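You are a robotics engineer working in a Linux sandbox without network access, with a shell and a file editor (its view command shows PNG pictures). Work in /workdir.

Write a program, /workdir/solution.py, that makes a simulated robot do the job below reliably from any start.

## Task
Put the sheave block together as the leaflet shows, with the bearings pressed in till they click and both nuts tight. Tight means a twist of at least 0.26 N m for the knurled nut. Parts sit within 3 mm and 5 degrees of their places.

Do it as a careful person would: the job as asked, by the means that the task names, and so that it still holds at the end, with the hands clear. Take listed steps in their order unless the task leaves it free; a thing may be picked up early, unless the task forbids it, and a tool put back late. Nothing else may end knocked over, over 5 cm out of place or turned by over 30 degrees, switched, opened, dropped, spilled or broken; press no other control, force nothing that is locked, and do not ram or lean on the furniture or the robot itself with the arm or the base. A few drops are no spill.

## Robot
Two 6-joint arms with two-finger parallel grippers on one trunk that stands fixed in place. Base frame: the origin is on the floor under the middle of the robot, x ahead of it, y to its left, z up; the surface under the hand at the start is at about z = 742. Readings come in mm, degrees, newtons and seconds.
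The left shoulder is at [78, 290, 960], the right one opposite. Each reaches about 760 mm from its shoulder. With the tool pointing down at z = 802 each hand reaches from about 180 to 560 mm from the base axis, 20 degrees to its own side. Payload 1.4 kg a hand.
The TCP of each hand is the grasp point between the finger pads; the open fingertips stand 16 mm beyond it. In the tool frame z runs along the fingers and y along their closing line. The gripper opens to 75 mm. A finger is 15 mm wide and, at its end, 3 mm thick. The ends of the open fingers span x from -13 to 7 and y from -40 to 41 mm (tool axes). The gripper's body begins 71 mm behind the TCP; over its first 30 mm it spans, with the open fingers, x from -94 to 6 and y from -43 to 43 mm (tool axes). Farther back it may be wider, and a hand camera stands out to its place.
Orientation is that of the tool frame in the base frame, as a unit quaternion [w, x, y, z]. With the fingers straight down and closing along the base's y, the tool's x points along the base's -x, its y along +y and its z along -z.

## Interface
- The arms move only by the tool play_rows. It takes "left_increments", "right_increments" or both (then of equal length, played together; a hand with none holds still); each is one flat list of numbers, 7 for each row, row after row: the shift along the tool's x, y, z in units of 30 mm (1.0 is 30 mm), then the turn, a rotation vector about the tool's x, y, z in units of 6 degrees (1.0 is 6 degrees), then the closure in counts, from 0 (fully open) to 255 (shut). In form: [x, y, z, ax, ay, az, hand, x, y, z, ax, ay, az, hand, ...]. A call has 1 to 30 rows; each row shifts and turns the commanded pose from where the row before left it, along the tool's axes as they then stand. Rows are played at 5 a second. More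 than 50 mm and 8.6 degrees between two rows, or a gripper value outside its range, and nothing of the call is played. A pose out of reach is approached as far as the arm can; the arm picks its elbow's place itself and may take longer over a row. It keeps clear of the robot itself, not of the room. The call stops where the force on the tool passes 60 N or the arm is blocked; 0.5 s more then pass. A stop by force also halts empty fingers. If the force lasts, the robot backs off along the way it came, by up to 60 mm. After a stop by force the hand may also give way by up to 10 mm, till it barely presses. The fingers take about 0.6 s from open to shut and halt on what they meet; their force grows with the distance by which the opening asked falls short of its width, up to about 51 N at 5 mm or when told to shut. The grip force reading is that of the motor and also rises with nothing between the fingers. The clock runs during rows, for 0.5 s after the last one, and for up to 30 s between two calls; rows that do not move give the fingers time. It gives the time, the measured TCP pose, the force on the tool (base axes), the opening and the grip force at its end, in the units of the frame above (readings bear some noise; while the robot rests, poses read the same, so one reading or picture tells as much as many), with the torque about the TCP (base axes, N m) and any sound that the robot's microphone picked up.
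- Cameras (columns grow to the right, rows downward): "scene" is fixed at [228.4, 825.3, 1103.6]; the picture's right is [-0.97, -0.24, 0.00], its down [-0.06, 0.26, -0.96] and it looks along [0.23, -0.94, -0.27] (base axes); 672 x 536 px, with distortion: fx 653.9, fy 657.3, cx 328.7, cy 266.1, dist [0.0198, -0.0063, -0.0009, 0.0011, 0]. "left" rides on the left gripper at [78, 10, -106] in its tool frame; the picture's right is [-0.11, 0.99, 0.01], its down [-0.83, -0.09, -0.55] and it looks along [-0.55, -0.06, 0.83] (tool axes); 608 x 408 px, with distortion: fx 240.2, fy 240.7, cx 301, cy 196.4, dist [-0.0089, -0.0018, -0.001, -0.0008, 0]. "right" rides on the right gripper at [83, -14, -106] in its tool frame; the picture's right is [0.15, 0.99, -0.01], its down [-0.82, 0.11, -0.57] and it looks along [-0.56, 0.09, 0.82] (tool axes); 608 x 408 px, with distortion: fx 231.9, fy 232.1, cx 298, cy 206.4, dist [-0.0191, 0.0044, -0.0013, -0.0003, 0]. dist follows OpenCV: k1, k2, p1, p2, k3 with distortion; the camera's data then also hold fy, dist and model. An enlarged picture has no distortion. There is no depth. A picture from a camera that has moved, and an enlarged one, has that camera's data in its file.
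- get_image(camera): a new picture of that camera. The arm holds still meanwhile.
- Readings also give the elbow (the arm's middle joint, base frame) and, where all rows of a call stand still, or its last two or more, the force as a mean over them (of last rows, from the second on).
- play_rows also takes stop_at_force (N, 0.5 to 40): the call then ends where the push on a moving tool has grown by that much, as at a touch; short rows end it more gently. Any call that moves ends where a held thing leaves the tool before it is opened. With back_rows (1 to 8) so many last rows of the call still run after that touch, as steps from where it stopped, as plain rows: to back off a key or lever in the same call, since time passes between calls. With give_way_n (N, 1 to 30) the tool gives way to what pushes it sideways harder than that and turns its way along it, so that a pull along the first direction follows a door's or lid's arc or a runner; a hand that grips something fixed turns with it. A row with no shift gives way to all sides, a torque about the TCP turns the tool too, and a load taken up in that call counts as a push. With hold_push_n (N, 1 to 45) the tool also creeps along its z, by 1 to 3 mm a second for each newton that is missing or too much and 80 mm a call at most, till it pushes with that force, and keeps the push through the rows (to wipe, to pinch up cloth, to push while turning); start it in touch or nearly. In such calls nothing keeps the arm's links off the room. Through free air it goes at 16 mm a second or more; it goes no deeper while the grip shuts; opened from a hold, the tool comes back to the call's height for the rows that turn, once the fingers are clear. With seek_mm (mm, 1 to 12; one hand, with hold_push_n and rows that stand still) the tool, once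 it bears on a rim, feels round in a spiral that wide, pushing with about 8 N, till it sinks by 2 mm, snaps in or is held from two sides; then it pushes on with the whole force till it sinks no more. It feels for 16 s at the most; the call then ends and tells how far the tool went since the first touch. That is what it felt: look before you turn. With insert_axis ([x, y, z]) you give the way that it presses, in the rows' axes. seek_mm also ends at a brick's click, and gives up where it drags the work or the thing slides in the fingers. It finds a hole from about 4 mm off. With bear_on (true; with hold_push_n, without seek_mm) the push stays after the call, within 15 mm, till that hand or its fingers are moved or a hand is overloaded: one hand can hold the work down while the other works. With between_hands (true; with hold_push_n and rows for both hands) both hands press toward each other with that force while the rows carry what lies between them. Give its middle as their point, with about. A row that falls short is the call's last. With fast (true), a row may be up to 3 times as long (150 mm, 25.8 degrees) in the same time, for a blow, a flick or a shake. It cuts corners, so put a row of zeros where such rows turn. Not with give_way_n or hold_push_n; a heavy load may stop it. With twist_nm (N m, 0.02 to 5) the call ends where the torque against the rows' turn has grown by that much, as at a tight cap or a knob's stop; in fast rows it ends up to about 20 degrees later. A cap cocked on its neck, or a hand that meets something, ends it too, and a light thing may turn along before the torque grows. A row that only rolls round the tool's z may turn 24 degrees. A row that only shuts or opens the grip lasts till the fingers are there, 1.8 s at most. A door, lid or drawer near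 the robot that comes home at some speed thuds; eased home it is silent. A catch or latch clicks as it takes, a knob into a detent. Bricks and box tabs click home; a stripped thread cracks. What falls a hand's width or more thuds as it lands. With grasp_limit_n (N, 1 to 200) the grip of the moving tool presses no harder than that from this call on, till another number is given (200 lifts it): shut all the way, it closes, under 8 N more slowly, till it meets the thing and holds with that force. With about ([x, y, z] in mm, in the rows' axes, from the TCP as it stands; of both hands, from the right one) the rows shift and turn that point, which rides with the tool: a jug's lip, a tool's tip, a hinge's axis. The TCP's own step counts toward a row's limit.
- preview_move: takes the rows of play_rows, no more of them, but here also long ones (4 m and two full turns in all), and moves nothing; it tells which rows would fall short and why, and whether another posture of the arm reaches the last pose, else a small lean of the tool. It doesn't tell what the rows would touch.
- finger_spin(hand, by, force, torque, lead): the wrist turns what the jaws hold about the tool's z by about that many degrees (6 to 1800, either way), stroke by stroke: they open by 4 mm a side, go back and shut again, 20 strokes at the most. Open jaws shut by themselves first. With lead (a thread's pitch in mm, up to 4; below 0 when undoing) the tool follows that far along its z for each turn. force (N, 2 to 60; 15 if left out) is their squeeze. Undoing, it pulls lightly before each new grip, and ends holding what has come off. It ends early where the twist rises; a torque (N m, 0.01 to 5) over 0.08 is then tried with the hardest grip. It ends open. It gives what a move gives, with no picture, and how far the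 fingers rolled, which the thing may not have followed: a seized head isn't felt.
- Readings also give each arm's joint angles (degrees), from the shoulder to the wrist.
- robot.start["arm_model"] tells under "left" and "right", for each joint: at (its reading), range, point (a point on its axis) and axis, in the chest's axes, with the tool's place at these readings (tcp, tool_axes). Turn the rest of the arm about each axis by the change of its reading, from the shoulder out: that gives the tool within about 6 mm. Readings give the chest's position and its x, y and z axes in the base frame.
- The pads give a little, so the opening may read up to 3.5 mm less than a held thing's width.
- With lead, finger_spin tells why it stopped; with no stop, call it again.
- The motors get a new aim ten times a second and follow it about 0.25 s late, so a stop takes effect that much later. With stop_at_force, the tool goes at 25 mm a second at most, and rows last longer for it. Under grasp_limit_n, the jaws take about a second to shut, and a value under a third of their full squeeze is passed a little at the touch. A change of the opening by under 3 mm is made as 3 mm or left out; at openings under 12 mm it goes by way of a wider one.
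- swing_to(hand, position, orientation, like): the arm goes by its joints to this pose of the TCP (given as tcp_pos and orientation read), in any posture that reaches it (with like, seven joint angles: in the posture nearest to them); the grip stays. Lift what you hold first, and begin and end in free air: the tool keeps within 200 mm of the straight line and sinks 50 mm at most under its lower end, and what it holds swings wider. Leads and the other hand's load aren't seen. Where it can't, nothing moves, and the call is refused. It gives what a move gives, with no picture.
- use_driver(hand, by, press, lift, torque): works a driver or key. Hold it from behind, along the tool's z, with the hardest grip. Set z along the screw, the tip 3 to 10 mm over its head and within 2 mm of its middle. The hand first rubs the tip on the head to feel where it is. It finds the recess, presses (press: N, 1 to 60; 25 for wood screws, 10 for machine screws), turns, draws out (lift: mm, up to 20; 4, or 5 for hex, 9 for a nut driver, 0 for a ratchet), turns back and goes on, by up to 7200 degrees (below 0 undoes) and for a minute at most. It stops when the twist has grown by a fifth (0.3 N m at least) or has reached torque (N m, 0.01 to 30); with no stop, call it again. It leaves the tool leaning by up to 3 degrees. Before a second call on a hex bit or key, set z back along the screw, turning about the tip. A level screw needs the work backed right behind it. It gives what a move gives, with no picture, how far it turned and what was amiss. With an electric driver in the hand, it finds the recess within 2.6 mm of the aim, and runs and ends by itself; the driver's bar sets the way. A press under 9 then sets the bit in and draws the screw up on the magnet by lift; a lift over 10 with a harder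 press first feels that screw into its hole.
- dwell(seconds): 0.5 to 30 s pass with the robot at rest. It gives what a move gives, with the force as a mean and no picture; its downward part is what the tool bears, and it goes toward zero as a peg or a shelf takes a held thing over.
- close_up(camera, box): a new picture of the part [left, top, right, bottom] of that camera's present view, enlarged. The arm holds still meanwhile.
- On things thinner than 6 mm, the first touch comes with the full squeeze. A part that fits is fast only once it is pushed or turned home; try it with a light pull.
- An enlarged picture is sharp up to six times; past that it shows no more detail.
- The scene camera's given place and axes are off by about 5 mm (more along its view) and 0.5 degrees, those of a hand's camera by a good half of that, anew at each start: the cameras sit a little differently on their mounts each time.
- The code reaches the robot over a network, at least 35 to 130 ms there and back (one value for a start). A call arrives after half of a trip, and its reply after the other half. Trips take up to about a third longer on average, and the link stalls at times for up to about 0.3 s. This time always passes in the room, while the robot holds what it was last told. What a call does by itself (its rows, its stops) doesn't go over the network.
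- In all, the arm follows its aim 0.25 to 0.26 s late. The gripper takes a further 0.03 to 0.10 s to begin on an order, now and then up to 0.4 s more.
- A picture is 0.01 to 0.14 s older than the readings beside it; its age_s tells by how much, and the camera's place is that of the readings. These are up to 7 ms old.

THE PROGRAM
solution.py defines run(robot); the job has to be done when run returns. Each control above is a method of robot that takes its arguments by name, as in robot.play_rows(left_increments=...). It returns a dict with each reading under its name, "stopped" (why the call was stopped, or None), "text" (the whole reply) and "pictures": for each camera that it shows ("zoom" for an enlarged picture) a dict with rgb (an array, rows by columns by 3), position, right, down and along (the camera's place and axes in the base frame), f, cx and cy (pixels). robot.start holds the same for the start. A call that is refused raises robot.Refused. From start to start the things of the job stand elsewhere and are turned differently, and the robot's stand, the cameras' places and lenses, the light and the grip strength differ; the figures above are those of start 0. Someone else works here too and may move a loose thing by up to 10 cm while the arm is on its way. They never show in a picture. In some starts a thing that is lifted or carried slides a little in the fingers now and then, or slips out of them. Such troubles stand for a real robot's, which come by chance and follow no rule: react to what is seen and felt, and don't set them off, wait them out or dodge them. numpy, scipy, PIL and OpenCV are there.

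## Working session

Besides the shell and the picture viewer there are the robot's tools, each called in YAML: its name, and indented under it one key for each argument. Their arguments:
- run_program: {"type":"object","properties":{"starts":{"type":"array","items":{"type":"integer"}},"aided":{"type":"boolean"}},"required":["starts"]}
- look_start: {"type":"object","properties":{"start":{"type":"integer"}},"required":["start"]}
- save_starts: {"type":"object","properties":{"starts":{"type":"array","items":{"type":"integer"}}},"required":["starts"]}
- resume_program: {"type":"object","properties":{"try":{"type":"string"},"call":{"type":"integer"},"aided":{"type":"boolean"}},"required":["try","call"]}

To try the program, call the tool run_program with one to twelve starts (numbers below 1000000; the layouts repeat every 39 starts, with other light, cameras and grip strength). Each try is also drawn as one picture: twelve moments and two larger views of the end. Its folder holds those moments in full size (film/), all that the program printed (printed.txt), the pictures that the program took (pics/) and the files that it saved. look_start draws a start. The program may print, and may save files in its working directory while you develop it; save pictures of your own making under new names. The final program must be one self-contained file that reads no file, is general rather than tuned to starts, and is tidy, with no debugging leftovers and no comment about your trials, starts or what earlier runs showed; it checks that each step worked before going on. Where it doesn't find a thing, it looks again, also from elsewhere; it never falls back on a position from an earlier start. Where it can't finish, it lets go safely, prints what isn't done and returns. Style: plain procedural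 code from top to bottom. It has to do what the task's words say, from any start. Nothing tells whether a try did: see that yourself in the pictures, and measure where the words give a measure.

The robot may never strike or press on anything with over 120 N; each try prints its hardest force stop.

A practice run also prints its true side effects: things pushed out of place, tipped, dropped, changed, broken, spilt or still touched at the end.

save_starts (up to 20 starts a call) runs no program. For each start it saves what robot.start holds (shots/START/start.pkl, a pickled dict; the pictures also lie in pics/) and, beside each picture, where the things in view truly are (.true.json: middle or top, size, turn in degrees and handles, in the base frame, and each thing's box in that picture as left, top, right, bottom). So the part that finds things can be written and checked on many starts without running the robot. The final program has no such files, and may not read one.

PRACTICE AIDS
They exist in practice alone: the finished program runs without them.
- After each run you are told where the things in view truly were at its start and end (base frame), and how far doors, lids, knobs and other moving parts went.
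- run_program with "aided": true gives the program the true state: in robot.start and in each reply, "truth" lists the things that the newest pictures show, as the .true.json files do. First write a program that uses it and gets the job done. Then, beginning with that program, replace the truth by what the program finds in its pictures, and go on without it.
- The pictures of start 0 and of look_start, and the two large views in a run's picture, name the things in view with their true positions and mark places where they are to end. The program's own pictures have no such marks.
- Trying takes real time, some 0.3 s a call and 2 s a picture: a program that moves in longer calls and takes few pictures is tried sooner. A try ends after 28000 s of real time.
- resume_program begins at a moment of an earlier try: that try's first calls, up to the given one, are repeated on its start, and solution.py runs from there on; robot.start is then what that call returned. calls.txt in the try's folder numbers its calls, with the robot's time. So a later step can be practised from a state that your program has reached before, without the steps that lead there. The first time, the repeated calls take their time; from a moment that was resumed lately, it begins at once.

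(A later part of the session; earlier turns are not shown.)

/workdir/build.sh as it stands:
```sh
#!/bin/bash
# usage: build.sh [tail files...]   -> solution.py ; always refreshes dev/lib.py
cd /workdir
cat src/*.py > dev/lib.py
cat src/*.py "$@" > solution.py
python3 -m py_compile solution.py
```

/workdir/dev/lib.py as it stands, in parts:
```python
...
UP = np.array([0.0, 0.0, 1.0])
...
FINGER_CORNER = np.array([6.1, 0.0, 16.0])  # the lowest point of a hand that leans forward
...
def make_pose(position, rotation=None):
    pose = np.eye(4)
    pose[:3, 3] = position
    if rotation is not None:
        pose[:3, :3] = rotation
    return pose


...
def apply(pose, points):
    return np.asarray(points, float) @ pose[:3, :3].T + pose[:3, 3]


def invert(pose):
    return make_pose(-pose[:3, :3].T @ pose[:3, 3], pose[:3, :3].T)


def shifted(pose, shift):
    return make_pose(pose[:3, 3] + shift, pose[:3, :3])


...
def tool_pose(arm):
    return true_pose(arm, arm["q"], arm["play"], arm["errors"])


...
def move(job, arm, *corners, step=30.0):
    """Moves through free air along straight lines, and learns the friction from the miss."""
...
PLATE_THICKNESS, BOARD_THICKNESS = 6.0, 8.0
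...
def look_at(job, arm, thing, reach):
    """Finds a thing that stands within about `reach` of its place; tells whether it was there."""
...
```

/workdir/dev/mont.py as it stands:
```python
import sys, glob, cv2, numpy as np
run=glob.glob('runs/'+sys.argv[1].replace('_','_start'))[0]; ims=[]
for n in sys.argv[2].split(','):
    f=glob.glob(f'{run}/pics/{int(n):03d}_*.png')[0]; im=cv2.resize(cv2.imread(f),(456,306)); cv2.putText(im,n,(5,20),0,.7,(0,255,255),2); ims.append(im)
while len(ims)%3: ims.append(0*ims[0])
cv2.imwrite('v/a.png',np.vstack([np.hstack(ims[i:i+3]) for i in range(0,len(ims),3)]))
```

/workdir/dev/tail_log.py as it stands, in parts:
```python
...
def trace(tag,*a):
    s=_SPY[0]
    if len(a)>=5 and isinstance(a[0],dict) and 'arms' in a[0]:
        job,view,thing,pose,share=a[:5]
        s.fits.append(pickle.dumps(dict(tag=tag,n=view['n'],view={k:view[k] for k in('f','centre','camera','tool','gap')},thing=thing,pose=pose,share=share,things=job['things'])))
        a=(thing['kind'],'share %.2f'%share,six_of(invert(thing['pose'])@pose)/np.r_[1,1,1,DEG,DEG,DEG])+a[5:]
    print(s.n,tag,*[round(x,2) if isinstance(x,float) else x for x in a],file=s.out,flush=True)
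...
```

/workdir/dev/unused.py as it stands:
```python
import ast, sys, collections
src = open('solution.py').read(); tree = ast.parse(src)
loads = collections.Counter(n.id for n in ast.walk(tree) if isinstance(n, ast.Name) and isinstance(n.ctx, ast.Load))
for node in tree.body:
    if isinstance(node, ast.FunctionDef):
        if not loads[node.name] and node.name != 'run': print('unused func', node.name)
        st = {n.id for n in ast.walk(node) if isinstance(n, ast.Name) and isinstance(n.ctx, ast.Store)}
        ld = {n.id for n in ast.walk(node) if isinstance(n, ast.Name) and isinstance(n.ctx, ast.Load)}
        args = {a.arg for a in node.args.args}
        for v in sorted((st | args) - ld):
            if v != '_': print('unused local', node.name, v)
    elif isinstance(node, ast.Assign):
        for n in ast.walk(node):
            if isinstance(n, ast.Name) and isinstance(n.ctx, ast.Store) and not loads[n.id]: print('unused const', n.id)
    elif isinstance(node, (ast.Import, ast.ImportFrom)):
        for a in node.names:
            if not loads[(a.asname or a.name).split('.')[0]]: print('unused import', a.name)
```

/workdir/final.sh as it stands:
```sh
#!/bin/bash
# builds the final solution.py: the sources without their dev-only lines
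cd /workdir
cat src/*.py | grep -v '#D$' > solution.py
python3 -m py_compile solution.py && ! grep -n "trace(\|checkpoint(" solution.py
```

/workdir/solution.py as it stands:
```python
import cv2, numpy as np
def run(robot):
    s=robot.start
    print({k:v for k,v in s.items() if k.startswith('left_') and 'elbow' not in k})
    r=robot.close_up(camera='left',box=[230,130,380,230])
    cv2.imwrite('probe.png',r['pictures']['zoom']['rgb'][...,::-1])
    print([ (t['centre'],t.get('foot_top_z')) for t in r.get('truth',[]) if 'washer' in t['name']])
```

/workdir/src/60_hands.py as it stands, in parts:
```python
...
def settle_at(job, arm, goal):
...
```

View /workdir/runs/042_start280/probe.png

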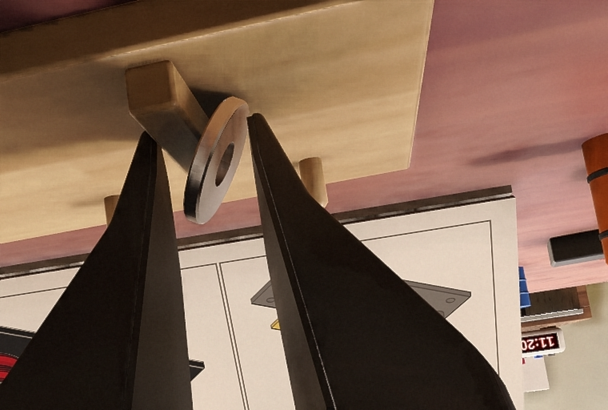

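resume_program:
  try: "040_start280"
  call: 467
  aided: true

```text
start 280: the program ran to its end; ended at 609 s after 1 calls; force stops 0; side effects: the hand isn't clear of tp washer0; picture: runs/043_start280/film.png
truly, at the start (base frame, mm): pulley wall plate middle [528.0, -78.0, 769.0], turned -103.0 degrees; cover plate middle [381.0, -153.0, 747.0], turned 93.0 degrees; steel pillar middle [461.0, 96.0, 756.0], turned 38.0 degrees; brass spacer middle [469.0, 58.0, 738.0], turned -138.0 degrees; brass spacer middle [363.0, -450.0, 738.0], turned -178.0 degrees; pulley sheave middle [573.0, -279.0, 742.0], turned 168.0 degrees; keeper roller middle [388.0, 266.0, 755.0], turned -38.0 degrees; thick washer middle [549.0, 218.0, 750.0], turned -85.0 degrees; brass spacer middle [471.0, 240.0, 738.0], turned 56.0 degrees; brass spacer middle [596.0, -102.0, 738.0], turned 109.0 degrees; pulley sheave middle [406.0, -349.0, 742.0], turned -58.0 degrees; keeper roller middle [416.0, 117.0, 755.0], turned -78.0 degrees; thick washer middle [544.0, 154.0, 750.0], turned -91.0 degrees; flanged bearing middle [539.0, -325.0, 741.0], turned 173.0 degrees; knurled nut middle [491.0, -449.0, 740.0], turned -157.0 degrees; flanged bearing middle [445.0, 6.0, 741.0], turned -40.0 degrees
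truly, at the end (base frame, mm): pulley wall plate middle [499.0, -103.0, 769.0], turned -98.0 degrees; cover plate middle [500.0, -103.0, 786.0], turned 82.0 degrees; steel pillar middle [500.0, -103.0, 762.0], turned 18.0 degrees; brass spacer middle [491.0, -157.0, 779.0], turned 158.0 degrees; brass spacer middle [491.0, -157.0, 744.0], turned -147.0 degrees; pulley sheave middle [507.0, -50.0, 758.0], turned -146.0 degrees; keeper roller middle [513.0, -11.0, 761.0], turned -65.0 degrees; thick washer middle [549.0, 218.0, 750.0], turned -85.0 degrees; brass spacer middle [507.0, -50.0, 779.0], turned 7.0 degrees; pulley sheave middle [491.0, -157.0, 758.0], turned -8.0 degrees; keeper roller middle [485.0, -197.0, 761.0], turned -113.0 degrees; thick washer middle [508.0, -50.0, 790.0], turned -101.0 degrees; flanged bearing middle [491.0, -157.0, 766.0], turned -157.0 degrees; knurled nut middle [491.0, -449.0, 740.0], turned -157.0 degrees; flanged bearing middle [507.0, -50.0, 766.0], turned -21.0 degrees; knurled nut middle [500.0, -387.0, 740.0], turned -2.0 degrees
{'left_tcp_pos': [545.9, 220.2, 753.8], 'left_orientation': [0.323, 0.084, 0.942, -0.025], 'left_ft_force': [-3.5, 1.1, 1.5], 'left_moment': [-0.02, 0.08, -0.05], 'left_finger_gap': 35.5, 'left_gripper_force': 0.0, 'left_joint angles': [9.3, 43.8, 0.0, 105.4, -7.1, 89.8, -0.8]}
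[([549.0, 218.0, 750.0], [749.0, 752.0]), ([508.0, -50.0, 790.0], [788.0, 792.0])]
```

View /workdir/runs/043_start280/probe.png

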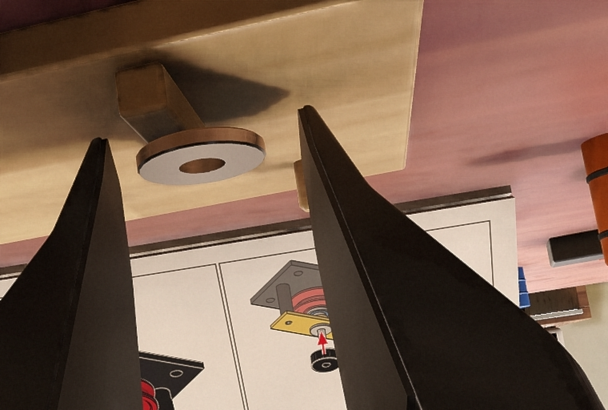

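```bash
cd /workdir && for f in runs/0{2[0-9],3[0-9],40}_*/printed.txt; do grep -H -i "left the\|closed to\|askew\|does not sit" $f | sed -E 's/runs\///; s/\/printed.txt//; s/_start/_/; s/Attempt //; s/ failed//; s/the (left|right) arm stopped: stopped in row [0-9]+ \([a-z ]+\)://; s/; the commanded.*//' ; done | cut -c1-110; python3 - <<'EOF'
import glob,re
import numpy as np
L=[]
for f in sorted(glob.glob('/workdir/runs/03[6-9]_*/dev.txt')):
    t=open(f).read()
    for seg in re.findall(r'CHECKPOINT washer.*?(?=CHECKPOINT)',t,re.S):
        m=re.findall(r'settle \[(.*?)\]\n\d+ shut (\S+) (\S+)',seg)
        if m: L.append([float(m[0][0].split()[1]),float(m[0][1]),float(m[0][2])])
L=np.array(L); print(len(L),L.std(0),L.min(0),L.max(0))
EOF
```

```text
022_51:Trying again, as  the held thing left the tool
022_51:<run_path>.Trouble:  the held thing left the tool
022_77:Trying again, as the fingers closed to 7.4 mm on the bearing.
022_77:    raise Trouble(f"the fingers closed to {arm['gap']} mm on the {thing['kind']}")
022_77:<run_path>.Trouble: the fingers closed to 7.4 mm on the bearing
023_51:Trying again, as  the held thing left the tool
025_116:1 at a cover: the cover does not sit in the fingers as it was taken.
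025_116:2 at a cover: the cover does not sit in the fingers as it was taken.
025_116:3 at a cover: the cover sits askew in the fingers.
025_116:4 at a cover: the cover sits askew in the fingers.
025_116:5 at a cover: the cover sits askew in the fingers.
025_116:6 at a cover: the cover sits askew in the fingers.
025_116:7 at a cover: the cover sits askew in the fingers.
025_116:8 at a cover: the cover does not sit in the fingers as it was taken.
027_198:1 at a spacer: the spacer does not sit in the fingers as it was taken.
027_198:1 at a nut:  the held thing left the tool
027_202:1 at a washer: the fingers closed to 10.4 mm on the washer.
027_211:1 at a spacer: the fingers closed to 0.0 mm on the spacer.
027_211:1 at a spacer: the spacer does not sit in the fingers as it was taken.
027_233:1 at a sheave:  the held thing left the tool
030_198:1 at a washer: the washer sits askew in the fingers.
030_198:1 at a nut:  the held thing left the tool
030_202:1 at a pillar:  the held thing left the tool
030_233:1 at a sheave:  the held thing left the tool
033_233:1 at a nut:  the held thing left the tool
034_198:1 at a washer: the fingers closed to 0.3 mm on the washer.
036_253:1 at a sheave:  the held thing left the tool
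036_258:1 at a bearing: the fingers closed to 13.0 mm on the bearing.
039_236:1 at a sheave:  the held thing left the tool
040_277:1 at a sheave:  the held thing left the tool
040_280:1 at a washer: the washer has left the fingers.
48 [0.46253148 0.63055517 5.11756193] [-1.04 21.4   6.8 ] [ 0.92 23.6  24.5 ]
```

```bash
cd /workdir && sed -n 56,82p src/60_hands.py
```

```text
def settle_at(job, arm, goal):
    for _ in range(3):
        move(job, arm, goal, step=8)
        miss = apply(tool_pose(arm), PINCH) - apply(goal, PINCH)
        trace("settle", turn("z", -hand_angles(goal)[0]) @ miss)  #D
        if np.all(abs(miss) < 1.5):
            break


def grasp(job, plan):
    arm, thing = plan["arm"], plan["thing"]
    tool = grip_pose(thing, thing["pose"], plan["take"], plan["tilt"], plan["along"])
    settle_at(job, arm, shifted(tool, max(job["table"] - apply(tool, FINGER_CORNER)[2] - 0.5, 0) * UP))
    shut(job, arm, 200 if thing["kind"] == "cover" else 25)
    trace("shut", arm["gap"], job["reply"][arm["name"] + "_gripper_force"])  #D
    pose = thing["pose"] if thing["kind"] == "cover" else make_pose(thing["pose"][:3, 3], turn("z", plan["take"]))
    arm["held"], arm["hold"], arm["source"] = thing, invert(tool_pose(arm)) @ pose, pose
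    arm["hold"][1, 3] = 0
    if not holds(arm):
        arm["held"], thing["failed"] = None, thing.get("failed", []) + [plan["take"]]
        raise Trouble(f"the fingers closed to {arm['gap']} mm on the {thing['kind']}")


def pick(job, plan):
    arm, thing, planned = plan["arm"], plan["thing"], plan["thing"]["pose"]
```

```bash
cd /workdir && cat > /tmp/e.py <<'EOF'
def sub(f, old, new):
    s=open(f).read(); assert s.count(old)==1,(f,old,s.count(old)); open(f,'w').write(s.replace(old,new))
sub('src/60_hands.py', '''def grasp(job, plan):
''', '''def centre_on(job, arm, washer, tool):
    """Gets the open fingers evenly round a washer, which one finger alone would push off its bar."""
    for _ in range(5):
        seen = look_at(job, arm, washer, 4)
        trace("centre", apply(invert(tool_pose(arm)), washer["pose"][:3, 3]))  #D
        if not seen or abs(apply(invert(tool_pose(arm)), washer["pose"][:3, 3])[1]) < 0.7:
            break
        move(job, arm, tool @ make_pose(apply(invert(tool), washer["pose"][:3, 3]) * (0, 1, 0)), step=8)


def grasp(job, plan):
''')
sub('src/60_hands.py', '''    settle_at(job, arm, shifted(tool, max(job["table"] - apply(tool, FINGER_CORNER)[2] - 0.5, 0) * UP))
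''', '''    settle_at(job, arm, shifted(tool, max(job["table"] - apply(tool, FINGER_CORNER)[2] - 0.5, 0) * UP))
    if thing["kind"] == "washer" and thing["rest"] > BOARD_THICKNESS:
        centre_on(job, arm, thing, tool)
''')
EOF
python3 /tmp/e.py && ./build.sh dev/tail_log.py
```

```text
(no output)
```

run_program:
  starts: [278,279,281,282,289,291,302,319]

```text
start 278: the program ran to its end; ended at 1610 s after 1296 calls; force stops 0; side effects: none; picture: runs/044_start278/film.png
truly, at the start (base frame, mm): pulley wall plate middle [576.0, -39.0, 777.0], turned -99.0 degrees; cover plate middle [440.0, 7.0, 755.0], turned 101.0 degrees; steel pillar middle [388.0, 335.0, 764.0], turned -77.0 degrees; brass spacer middle [521.0, 142.0, 746.0], turned 89.0 degrees; brass spacer middle [511.0, -314.0, 746.0], turned -15.0 degrees; pulley sheave middle [507.0, -379.0, 750.0], turned -46.0 degrees; keeper roller middle [509.0, 43.0, 763.0], turned -12.0 degrees; thick washer middle [548.0, 334.0, 758.0], turned -115.0 degrees; brass spacer middle [632.0, 117.0, 746.0], turned -39.0 degrees; brass spacer middle [405.0, 169.0, 746.0], turned -3.0 degrees; pulley sheave middle [568.0, -250.0, 750.0], turned -59.0 degrees; keeper roller middle [378.0, 120.0, 763.0], turned 126.0 degrees; thick washer middle [524.0, 276.0, 758.0], turned -111.0 degrees; flanged bearing middle [466.0, 194.0, 749.0], turned 165.0 degrees; knurled nut middle [560.0, 105.0, 748.0], turned 123.0 degrees; flanged bearing middle [487.0, -261.0, 749.0], turned 143.0 degrees
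truly, at the end (base frame, mm): pulley wall plate middle [558.0, -57.0, 777.0], turned -94.0 degrees; cover plate middle [558.0, -57.0, 794.0], turned 86.0 degrees; steel pillar middle [558.0, -57.0, 770.0], turned -67.0 degrees; brass spacer middle [562.0, -3.0, 752.0], turned 86.0 degrees; pulley sheave middle [554.0, -110.0, 766.0], turned 15.0 degrees; keeper roller middle [565.0, 37.0, 769.0], turned -7.0 degrees; thick washer middle [554.0, -110.0, 798.0], turned -143.0 degrees; brass spacer middle [562.0, -3.0, 787.0], turned -44.0 degrees; brass spacer middle [554.0, -111.0, 787.0], turned 14.0 degrees; pulley sheave middle [562.0, -3.0, 766.0], turned -11.0 degrees; keeper roller middle [551.0, -150.0, 769.0], turned 88.0 degrees; thick washer middle [562.0, -3.0, 798.0], turned -143.0 degrees; flanged bearing middle [562.0, -3.0, 774.0], turned 137.0 degrees; knurled nut middle [562.0, -3.0, 807.0], turned 117.0 degrees; knurled nut middle [554.0, -111.0, 807.0], turned 39.0 degrees
While pressing a bearing in, the right arm stopped: stopped in row 12 (right hand): the arm was blocked; the commanded pose is now the measured one.
The sheave block is together: both bearings clicked and both nuts are tight.

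start 279: the program ran to its end; ended at 1544 s after 1343 calls; force stops 0; side effects: none; picture: runs/044_start279/film.png
truly, at the start (base frame, mm): pulley wall plate middle [473.0, 132.0, 781.0], turned -80.0 degrees; cover plate middle [326.0, 70.0, 758.0], turned 95.0 degrees; steel pillar middle [308.0, 340.0, 767.0], turned 107.0 degrees; brass spacer middle [388.0, 71.0, 749.0], turned -16.0 degrees; brass spacer middle [514.0, -231.0, 749.0], turned 84.0 degrees; pulley sheave middle [473.0, -174.0, 753.0], turned -96.0 degrees; keeper roller middle [382.0, 202.0, 767.0], turned -28.0 degrees; thick washer middle [430.0, 417.0, 762.0], turned 103.0 degrees; brass spacer middle [419.0, -299.0, 749.0], turned 85.0 degrees; brass spacer middle [530.0, 255.0, 749.0], turned -74.0 degrees; pulley sheave middle [518.0, -61.0, 753.0], turned -1.0 degrees; keeper roller middle [376.0, 393.0, 767.0], turned -17.0 degrees; thick washer middle [447.0, 359.0, 762.0], turned -79.0 degrees; flanged bearing middle [412.0, 36.0, 752.0], turned -11.0 degrees; knurled nut middle [396.0, 325.0, 751.0], turned -150.0 degrees; flanged bearing middle [369.0, -121.0, 752.0], turned -133.0 degrees
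truly, at the end (base frame, mm): pulley wall plate middle [472.0, 134.0, 781.0], turned -80.0 degrees; cover plate middle [472.0, 135.0, 798.0], turned 101.0 degrees; steel pillar middle [471.0, 134.0, 773.0], turned 36.0 degrees; brass spacer middle [463.0, 187.0, 755.0], turned 12.0 degrees; brass spacer middle [462.0, 187.0, 790.0], turned 132.0 degrees; pulley sheave middle [482.0, 81.0, 769.0], turned -42.0 degrees; keeper roller middle [489.0, 41.0, 773.0], turned -43.0 degrees; thick washer middle [481.0, 81.0, 801.0], turned 88.0 degrees; brass spacer middle [482.0, 81.0, 790.0], turned 130.0 degrees; brass spacer middle [482.0, 81.0, 755.0], turned -106.0 degrees; pulley sheave middle [462.0, 187.0, 769.0], turned -17.0 degrees; keeper roller middle [455.0, 227.0, 773.0], turned -43.0 degrees; thick washer middle [462.0, 187.0, 801.0], turned -84.0 degrees; flanged bearing middle [462.0, 187.0, 777.0], turned 9.0 degrees; knurled nut middle [482.0, 81.0, 810.0], turned 177.0 degrees; flanged bearing middle [482.0, 81.0, 777.0], turned -125.0 degrees
The sheave block is together: both bearings clicked and both nuts are tight.

start 281: the program ran to its end; ended at 1466 s after 1293 calls; force stops 0; side effects: none; picture: runs/044_start281/film.png
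truly, at the start (base frame, mm): pulley wall plate middle [502.0, 99.0, 780.0], turned -75.0 degrees; cover plate middle [343.0, 8.0, 758.0], turned 96.0 degrees; steel pillar middle [386.0, 175.0, 766.0], turned -75.0 degrees; brass spacer middle [424.0, 9.0, 749.0], turned 96.0 degrees; brass spacer middle [331.0, -122.0, 749.0], turned -56.0 degrees; pulley sheave middle [376.0, -276.0, 753.0], turned 82.0 degrees; keeper roller middle [353.0, 231.0, 766.0], turned -95.0 degrees; thick washer middle [422.0, 337.0, 761.0], turned -33.0 degrees; brass spacer middle [414.0, -348.0, 749.0], turned -164.0 degrees; brass spacer middle [285.0, 151.0, 749.0], turned -137.0 degrees; pulley sheave middle [403.0, -164.0, 753.0], turned -62.0 degrees; keeper roller middle [331.0, 348.0, 766.0], turned 72.0 degrees; thick washer middle [448.0, 279.0, 761.0], turned -59.0 degrees; flanged bearing middle [343.0, 405.0, 752.0], turned 158.0 degrees; knurled nut middle [292.0, -60.0, 751.0], turned 26.0 degrees; flanged bearing middle [413.0, -62.0, 752.0], turned 115.0 degrees
truly, at the end (base frame, mm): pulley wall plate middle [500.0, 101.0, 780.0], turned -76.0 degrees; cover plate middle [500.0, 101.0, 797.0], turned 104.0 degrees; steel pillar middle [501.0, 101.0, 772.0], turned -72.0 degrees; brass spacer middle [487.0, 153.0, 755.0], turned 116.0 degrees; brass spacer middle [514.0, 49.0, 755.0], turned -3.0 degrees; pulley sheave middle [514.0, 49.0, 769.0], turned -146.0 degrees; keeper roller middle [524.0, 10.0, 772.0], turned -124.0 degrees; thick washer middle [487.0, 154.0, 800.0], turned -30.0 degrees; brass spacer middle [514.0, 49.0, 790.0], turned -110.0 degrees; brass spacer middle [487.0, 153.0, 790.0], turned -103.0 degrees; pulley sheave middle [487.0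, 153.0, 769.0], turned -57.0 degrees; keeper roller middle [477.0, 192.0, 772.0], turned 95.0 degrees; thick washer middle [513.0, 49.0, 800.0], turned -70.0 degrees; flanged bearing middle [487.0, 153.0, 777.0], turned 127.0 degrees; knurled nut middle [487.0, 153.0, 809.0], turned 26.0 degrees; flanged bearing middle [514.0, 49.0, 777.0], turned 127.0 degrees
Attempt 1 at a washer failed: the washer sits askew in the fingers.
The sheave block is together: both bearings clicked and both nuts are tight.

start 282: the program ran to its end; ended at 1489 s after 1324 calls; force stops 0; side effects: none; picture: runs/044_start282/film.png
truly, at the start (base frame, mm): pulley wall plate middle [503.0, 30.0, 784.0], turned -93.0 degrees; cover plate middle [362.0, 88.0, 762.0], turned 88.0 degrees; steel pillar middle [421.0, 130.0, 771.0], turned -87.0 degrees; brass spacer middle [475.0, 460.0, 753.0], turned -45.0 degrees; brass spacer middle [349.0, 417.0, 753.0], turned 69.0 degrees; pulley sheave middle [279.0, -284.0, 757.0], turned -117.0 degrees; keeper roller middle [513.0, 352.0, 779.0], turned 82.0 degrees; thick washer middle [439.0, 346.0, 766.0], turned -109.0 degrees; brass spacer middle [535.0, 421.0, 753.0], turned 95.0 degrees; brass spacer middle [306.0, 298.0, 753.0], turned -92.0 degrees; pulley sheave middle [419.0, -191.0, 757.0], turned 18.0 degrees; keeper roller middle [375.0, 322.0, 771.0], turned -91.0 degrees; thick washer middle [445.0, 284.0, 766.0], turned -106.0 degrees; flanged bearing middle [342.0, -159.0, 756.0], turned -126.0 degrees; knurled nut middle [405.0, -24.0, 755.0], turned 82.0 degrees; flanged bearing middle [409.0, 65.0, 756.0], turned -89.0 degrees
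truly, at the end (base frame, mm): pulley wall plate middle [499.0, 34.0, 784.0], turned -95.0 degrees; cover plate middle [499.0, 34.0, 801.0], turned 85.0 degrees; steel pillar middle [499.0, 34.0, 777.0], turned -95.0 degrees; brass spacer middle [495.0, -20.0, 759.0], turned -105.0 degrees; brass spacer middle [504.0, 88.0, 794.0], turned 10.0 degrees; pulley sheave middle [504.0, 88.0, 773.0], turned -125.0 degrees; keeper roller middle [492.0, -60.0, 777.0], turned 53.0 degrees; thick washer middle [494.0, -20.0, 805.0], turned -139.0 degrees; brass spacer middle [504.0, 88.0, 759.0], turned 63.0 degrees; brass spacer middle [494.0, -20.0, 794.0], turned -40.0 degrees; pulley sheave middle [494.0, -20.0, 773.0], turned 54.0 degrees; keeper roller middle [508.0, 127.0, 777.0], turned -118.0 degrees; thick washer middle [504.0, 88.0, 805.0], turned -111.0 degrees; flanged bearing middle [494.0, -20.0, 781.0], turned -126.0 degrees; knurled nut middle [504.0, 87.0, 814.0], turned 97.0 degrees; flanged bearing middle [504.0, 88.0, 781.0], turned -94.0 degrees
Attempt 1 at a nut failed: the nut is not where it was.
The sheave block is together: both bearings clicked and both nuts are tight.

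start 289: the program ran to its end; ended at 1373 s after 1130 calls; force stops 0; side effects: none; picture: runs/044_start289/film.png
truly, at the start (base frame, mm): pulley wall plate middle [538.0, -49.0, 772.0], turned -88.0 degrees; cover plate middle [417.0, -43.0, 750.0], turned -115.0 degrees; steel pillar middle [426.0, 175.0, 759.0], turned 60.0 degrees; brass spacer middle [628.0, -359.0, 741.0], turned 167.0 degrees; brass spacer middle [411.0, 84.0, 741.0], turned 65.0 degrees; pulley sheave middle [422.0, -177.0, 745.0], turned 32.0 degrees; keeper roller middle [509.0, 284.0, 758.0], turned -108.0 degrees; thick washer middle [535.0, 213.0, 754.0], turned -79.0 degrees; brass spacer middle [501.0, 137.0, 741.0], turned 34.0 degrees; brass spacer middle [394.0, 276.0, 741.0], turned 7.0 degrees; pulley sheave middle [422.0, -313.0, 745.0], turned 159.0 degrees; keeper roller middle [487.0, 97.0, 758.0], turned -180.0 degrees; thick washer middle [551.0, 154.0, 754.0], turned -98.0 degrees; flanged bearing middle [496.0, -492.0, 744.0], turned -129.0 degrees; knurled nut middle [465.0, 205.0, 743.0], turned 47.0 degrees; flanged bearing middle [632.0, -260.0, 744.0], turned -1.0 degrees
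truly, at the end (base frame, mm): pulley wall plate middle [541.0, -53.0, 772.0], turned -86.0 degrees; cover plate middle [541.0, -53.0, 789.0], turned -86.0 degrees; steel pillar middle [541.0, -53.0, 765.0], turned 38.0 degrees; brass spacer middle [545.0, -107.0, 747.0], turned 33.0 degrees; pulley sheave middle [537.0, 1.0, 761.0], turned 77.0 degrees; keeper roller middle [534.0, 40.0, 764.0], turned -136.0 degrees; thick washer middle [537.0, 1.0, 793.0], turned -87.0 degrees; brass spacer middle [545.0, -107.0, 782.0], turned -3.0 degrees; brass spacer middle [537.0, 1.0, 782.0], turned -13.0 degrees; pulley sheave middle [545.0, -107.0, 761.0], turned -135.0 degrees; thick washer middle [545.0, -107.0, 793.0], turned -108.0 degrees; knurled nut middle [537.0, 1.0, 802.0], turned 33.0 degrees; flanged bearing middle [537.0, 1.0, 769.0], turned 32.0 degrees; knurled nut middle [545.0, -107.0, 802.0], turned -14.0 degrees; leaflet middle [499.0, 603.0, 869.0], turned 107.0 degrees
The sheave block is together: both bearings clicked and both nuts are tight.

start 291: the program ran to its end; ended at 1617 s after 1351 calls; force stops 0; side effects: none; picture: runs/044_start291/film.png
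truly, at the start (base frame, mm): pulley wall plate middle [553.0, 27.0, 770.0], turned -68.0 degrees; cover plate middle [443.0, 33.0, 747.0], turned 105.0 degrees; steel pillar middle [458.0, 199.0, 756.0], turned 115.0 degrees; brass spacer middle [394.0, 155.0, 738.0], turned -66.0 degrees; brass spacer middle [514.0, -70.0, 738.0], turned -171.0 degrees; pulley sheave middle [581.0, -300.0, 742.0], turned -118.0 degrees; keeper roller middle [382.0, 257.0, 756.0], turned -88.0 degrees; thick washer middle [473.0, 362.0, 751.0], turned 116.0 degrees; brass spacer middle [502.0, -196.0, 738.0], turned 138.0 degrees; brass spacer middle [580.0, 149.0, 738.0], turned 153.0 degrees; pulley sheave middle [422.0, -189.0, 742.0], turned -23.0 degrees; keeper roller middle [638.0, 11.0, 756.0], turned -136.0 degrees; thick washer middle [483.0, 299.0, 751.0], turned -111.0 degrees; flanged bearing middle [439.0, -131.0, 741.0], turned 85.0 degrees; knurled nut middle [371.0, 195.0, 740.0], turned 142.0 degrees; flanged bearing middle [574.0, -216.0, 741.0], turned -106.0 degrees
truly, at the end (base frame, mm): pulley wall plate middle [535.0, 15.0, 770.0], turned -64.0 degrees; cover plate middle [535.0, 15.0, 787.0], turned 116.0 degrees; steel pillar middle [535.0, 15.0, 762.0], turned 95.0 degrees; brass spacer middle [512.0, 64.0, 780.0], turned -14.0 degrees; brass spacer middle [559.0, -34.0, 780.0], turned -145.0 degrees; pulley sheave middle [512.0, 63.0, 758.0], turned -45.0 degrees; keeper roller middle [495.0, 99.0, 762.0], turned -105.0 degrees; thick washer middle [512.0, 64.0, 790.0], turned 120.0 degrees; pulley sheave middle [559.0, -34.0, 758.0], turned 1.0 degrees; keeper roller middle [577.0, -70.0, 762.0], turned -150.0 degrees; thick washer middle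 [559.0, -34.0, 790.0], turned -118.0 degrees; flanged bearing middle [512.0, 63.0, 767.0], turned 112.0 degrees; knurled nut middle [512.0, 63.0, 799.0], turned 132.0 degrees; flanged bearing middle [559.0, -34.0, 767.0], turned -81.0 degrees; knurled nut middle [559.0, -34.0, 799.0], turned -127.0 degrees; leaflet middle [468.0, 778.0, 866.0], turned 76.0 degrees
The sheave block is together: both bearings clicked and both nuts are tight.

start 302: the program ran to its end; ended at 1563 s after 1315 calls; force stops 0; side effects: none; picture: runs/044_start302/film.png
truly, at the start (base frame, mm): pulley wall plate middle [591.0, -66.0, 772.0], turned -87.0 degrees; cover plate middle [429.0, -136.0, 750.0], turned 77.0 degrees; steel pillar middle [485.0, 123.0, 759.0], turned -126.0 degrees; brass spacer middle [472.0, -385.0, 741.0], turned 43.0 degrees; pulley sheave middle [565.0, -298.0, 745.0], turned 13.0 degrees; keeper roller middle [426.0, 182.0, 758.0], turned -135.0 degrees; thick washer middle [593.0, 231.0, 754.0], turned -119.0 degrees; brass spacer middle [385.0, -267.0, 741.0], turned -1.0 degrees; brass spacer middle [617.0, 69.0, 741.0], turned 160.0 degrees; pulley sheave middle [478.0, -287.0, 745.0], turned -80.0 degrees; keeper roller middle [488.0, -39.0, 758.0], turned 155.0 degrees; thick washer middle [587.0, 178.0, 754.0], turned -107.0 degrees; flanged bearing middle [505.0, -9.0, 744.0], turned -119.0 degrees; knurled nut middle [517.0, 181.0, 743.0], turned 162.0 degrees; flanged bearing middle [578.0, -416.0, 744.0], turned 154.0 degrees; knurled nut middle [493.0, -129.0, 743.0], turned -118.0 degrees
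truly, at the end (base frame, mm): pulley wall plate middle [573.0, -102.0, 772.0], turned -80.0 degrees; cover plate middle [574.0, -103.0, 789.0], turned 100.0 degrees; steel pillar middle [573.0, -102.0, 765.0], turned -149.0 degrees; brass spacer middle [564.0, -49.0, 782.0], turned -99.0 degrees; pulley sheave middle [564.0, -49.0, 761.0], turned 71.0 degrees; keeper roller middle [557.0, -10.0, 764.0], turned -157.0 degrees; thick washer middle [563.0, -50.0, 793.0], turned -126.0 degrees; brass spacer middle [583.0, -155.0, 747.0], turned 19.0 degrees; pulley sheave middle [583.0, -156.0, 761.0], turned -11.0 degrees; keeper roller middle [590.0, -194.0, 764.0], turned 141.0 degrees; thick washer middle [583.0, -156.0, 793.0], turned -142.0 degrees; flanged bearing middle [564.0, -49.0, 769.0], turned -39.0 degrees; knurled nut middle [564.0, -49.0, 802.0], turned 142.0 degrees; knurled nut middle [583.0, -155.0, 802.0], turned -129.0 degrees
The sheave block is together: both bearings clicked and both nuts are tight.

start 319: the program ran to its end; ended at 1416 s after 1250 calls; force stops 0; side effects: none; picture: runs/044_start319/film.png
truly, at the start (base frame, mm): pulley wall plate middle [528.0, -78.0, 769.0], turned -103.0 degrees; cover plate middle [381.0, -153.0, 747.0], turned 93.0 degrees; steel pillar middle [461.0, 96.0, 756.0], turned 38.0 degrees; brass spacer middle [469.0, 58.0, 738.0], turned -138.0 degrees; brass spacer middle [363.0, -450.0, 738.0], turned -178.0 degrees; pulley sheave middle [573.0, -279.0, 742.0], turned 168.0 degrees; keeper roller middle [388.0, 266.0, 755.0], turned -38.0 degrees; thick washer middle [549.0, 218.0, 750.0], turned -85.0 degrees; brass spacer middle [471.0, 240.0, 738.0], turned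 56.0 degrees; brass spacer middle [596.0, -102.0, 738.0], turned 109.0 degrees; pulley sheave middle [406.0, -349.0, 742.0], turned -58.0 degrees; keeper roller middle [416.0, 117.0, 755.0], turned -78.0 degrees; thick washer middle [544.0, 154.0, 750.0], turned -91.0 degrees; flanged bearing middle [539.0, -325.0, 741.0], turned 173.0 degrees; knurled nut middle [491.0, -449.0, 740.0], turned -157.0 degrees; flanged bearing middle [445.0, 6.0, 741.0], turned -40.0 degrees
truly, at the end (base frame, mm): pulley wall plate middle [504.0, -87.0, 769.0], turned -93.0 degrees; cover plate middle [505.0, -86.0, 786.0], turned 87.0 degrees; steel pillar middle [504.0, -87.0, 762.0], turned 16.0 degrees; brass spacer middle [502.0, -141.0, 779.0], turned 141.0 degrees; brass spacer middle [502.0, -141.0, 744.0], turned -153.0 degrees; pulley sheave middle [507.0, -33.0, 758.0], turned -134.0 degrees; keeper roller middle [509.0, 7.0, 761.0], turned -61.0 degrees; thick washer middle [506.0, -33.0, 790.0], turned -95.0 degrees; brass spacer middle [507.0, -33.0, 779.0], turned 29.0 degrees; brass spacer middle [507.0, -33.0, 744.0], turned 144.0 degrees; keeper roller middle [500.0, -181.0, 761.0], turned -111.0 degrees; thick washer middle [501.0, -140.0, 790.0], turned -123.0 degrees; knurled nut middle [507.0, -33.0, 799.0], turned -113.0 degrees; flanged bearing middle [507.0, -33.0, 766.0], turned -7.0 degrees; leaflet middle [552.0, 587.0, 866.0], turned 80.0 degrees
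The sheave block is together: both bearings clicked and both nuts are tight.
```

```bash
cd /workdir && for f in runs/044_*/dev.txt; do echo -n "${f:14:3}: "; grep -E " centre | shut 2[0-4]\.[0-9] " $f | grep -A1 centre | grep -v '^--' | sed -E 's/^[0-9]+ centre \[ *(\S+) +(\S+) +(\S+) *\]/\2/; s/^[0-9]+ shut (\S+) .*/(\1)/' | tr '\n' ' '; echo; done; grep -A26 "CHECKPOINT washer" runs/044_start281/dev.txt | cut -c1-130 | head -44
```

```text
278: 0.41 (21.8) 0.98 -0.6 (21.8) 
279: -0.19 (23.0) -1.21 1.07 0.76 0.78 -0.21 (23.0) 
281: -0.48 (23.0) -0.29 (22.8) 
282: 0.5 (22.5) 1.19 1.27 -1.19 -0.35 (21.7) 
289: 0.33 (21.5) -1.4 -1.29 -1.08 -0.58 (22.9) 
291: 0.18 (21.8) -0.08 (21.8) 
302: -0.34 (21.6) -0.09 (22.8) 
319: -0.4 (21.8) -0.94 -0.99 -0.97 -0.94 -0.94 (23.2) 
438 CHECKPOINT washer t=575 real=618 mb=242 cpu=65
438 plan left 1.61 [14.    5.25 10.02] 0
441 look washer share 0.81 [0.84 1.16 0.4  0.   0.   0.  ]
443 look washer share 0.85 [ 0.42 -0.11 -0.23 -0.01 -0.01  0.  ]
444 settle [-1.53  0.45 -0.98]
445 settle [-2.56  0.31 -1.1 ]
446 settle [ 0.77  0.23 -0.11]
447 look washer share 0.90 [-0.1  -0.32  0.04 -0.   -0.01  0.  ]
447 centre [ 2.98 -0.48 13.62]
448 shut 23.0 12.6
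450 held washer share 0.86 [ 1.05 -0.07 -0.05  0.09 -0.42  0.  ]
453 look plate share 0.73 [-0.57  0.86 -0.23  0.16 -0.42  0.13]
454 held washer share 0.92 [-0.02 -0.02 -0.   -0.1   0.07 -0.  ]
456 peck [-0.6  -0.37 -1.73] [ 3.12 -2.48  7.5 ]
457 look plate share 0.74 [ 0.46 -0.56 -0.53  0.01 -0.06  0.12]
458 held washer share 0.90 [-0.06  0.02  0.06  0.04 -0.4  -0.  ]
458 miss [ 0.25 -0.    0.  ] 0.0 [-1.16 -0.5  -1.2 ] [ 0.19 -0.28 57.29]
460 peck [ 0.69  0.02 -9.74] [-0.1  -0.59  1.8 ]
461 lower 59 [ 0.66  0.07 58.64] [ 1.   -0.68  3.1 ]
464 look plate share 0.71 [-1.57  0.8   0.91  0.1   0.19 -0.12]
465 seat washer share 0.89 [ 0.33  0.15 -0.51 -0.6   0.21  0.  ]
465 CHECKPOINT washer t=603 real=648 mb=242 cpu=66
465 plan left 2.45 [20.   -3.95 -0.08] 0
468 look washer share 0.84 [ 0.9   0.86  0.84 -0.   -0.   -0.  ]
470 look washer share 0.82 [ 0.45  0.14 -0.57 -0.   -0.   -0.  ]
471 settle [-3.06  0.27 -1.23]
472 settle [-2.37  0.33 -1.37]
473 settle [ 0.1   0.11 -0.1 ]
474 look washer share 0.87 [ 0.35 -0.2   0.54 -0.   -0.01 -0.  ]
474 centre [ 2.57 -0.29 13.31]
475 shut 22.8 16.2
477 held washer share 0.90 [-0.08 -0.05 -0.35 -0.1  -0.04  0.  ]
480 look plate share 0.71 [ 1.32  0.04 -0.33 -0.21  0.12 -0.05]
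481 held washer share 0.87 [ 0.38 -0.09 -0.31 -0.05 -0.28 -0.  ]
483 peck [-1.28  0.42 -2.18] [ 5.   -3.09  6.7 ]
484 look plate share 0.68 [ 0.32 -0.41 -0.71 -0.03  0.03  0.03]
485 held washer share 0.86 [ 0.27  0.02  0.11 -1.34 -7.43 -0.18]
485 miss [ 0.25 -0.    0.  ] 0.0 [-1.36  0.02 -1.39] [-6.97  1.4  56.85]
485 TROUBLE the washer sits askew in the fingers
492 plan left 2.41 [ 20.   -21.95   0.07] 0
495 look washer share 0.78 [-3.11  0.91  0.02 -0.   -0.    0.  ]
497 look washer share 0.87 [ 0.39  0.12 -1.01 -0.01 -0.01 -0.  ]
498 settle [-3.78 -0.06  1.55]
499 settle [-3.8  -0.03  1.53]
```

```bash
cd /workdir && ./final.sh && awk 'length>120' solution.py | wc -l && python3 dev/unused.py && md5sum solution.py && cp solution.py dev/final_v2.py
```

```text
0
unused const _
4945ccc52713486df07798a550352159  solution.py
```

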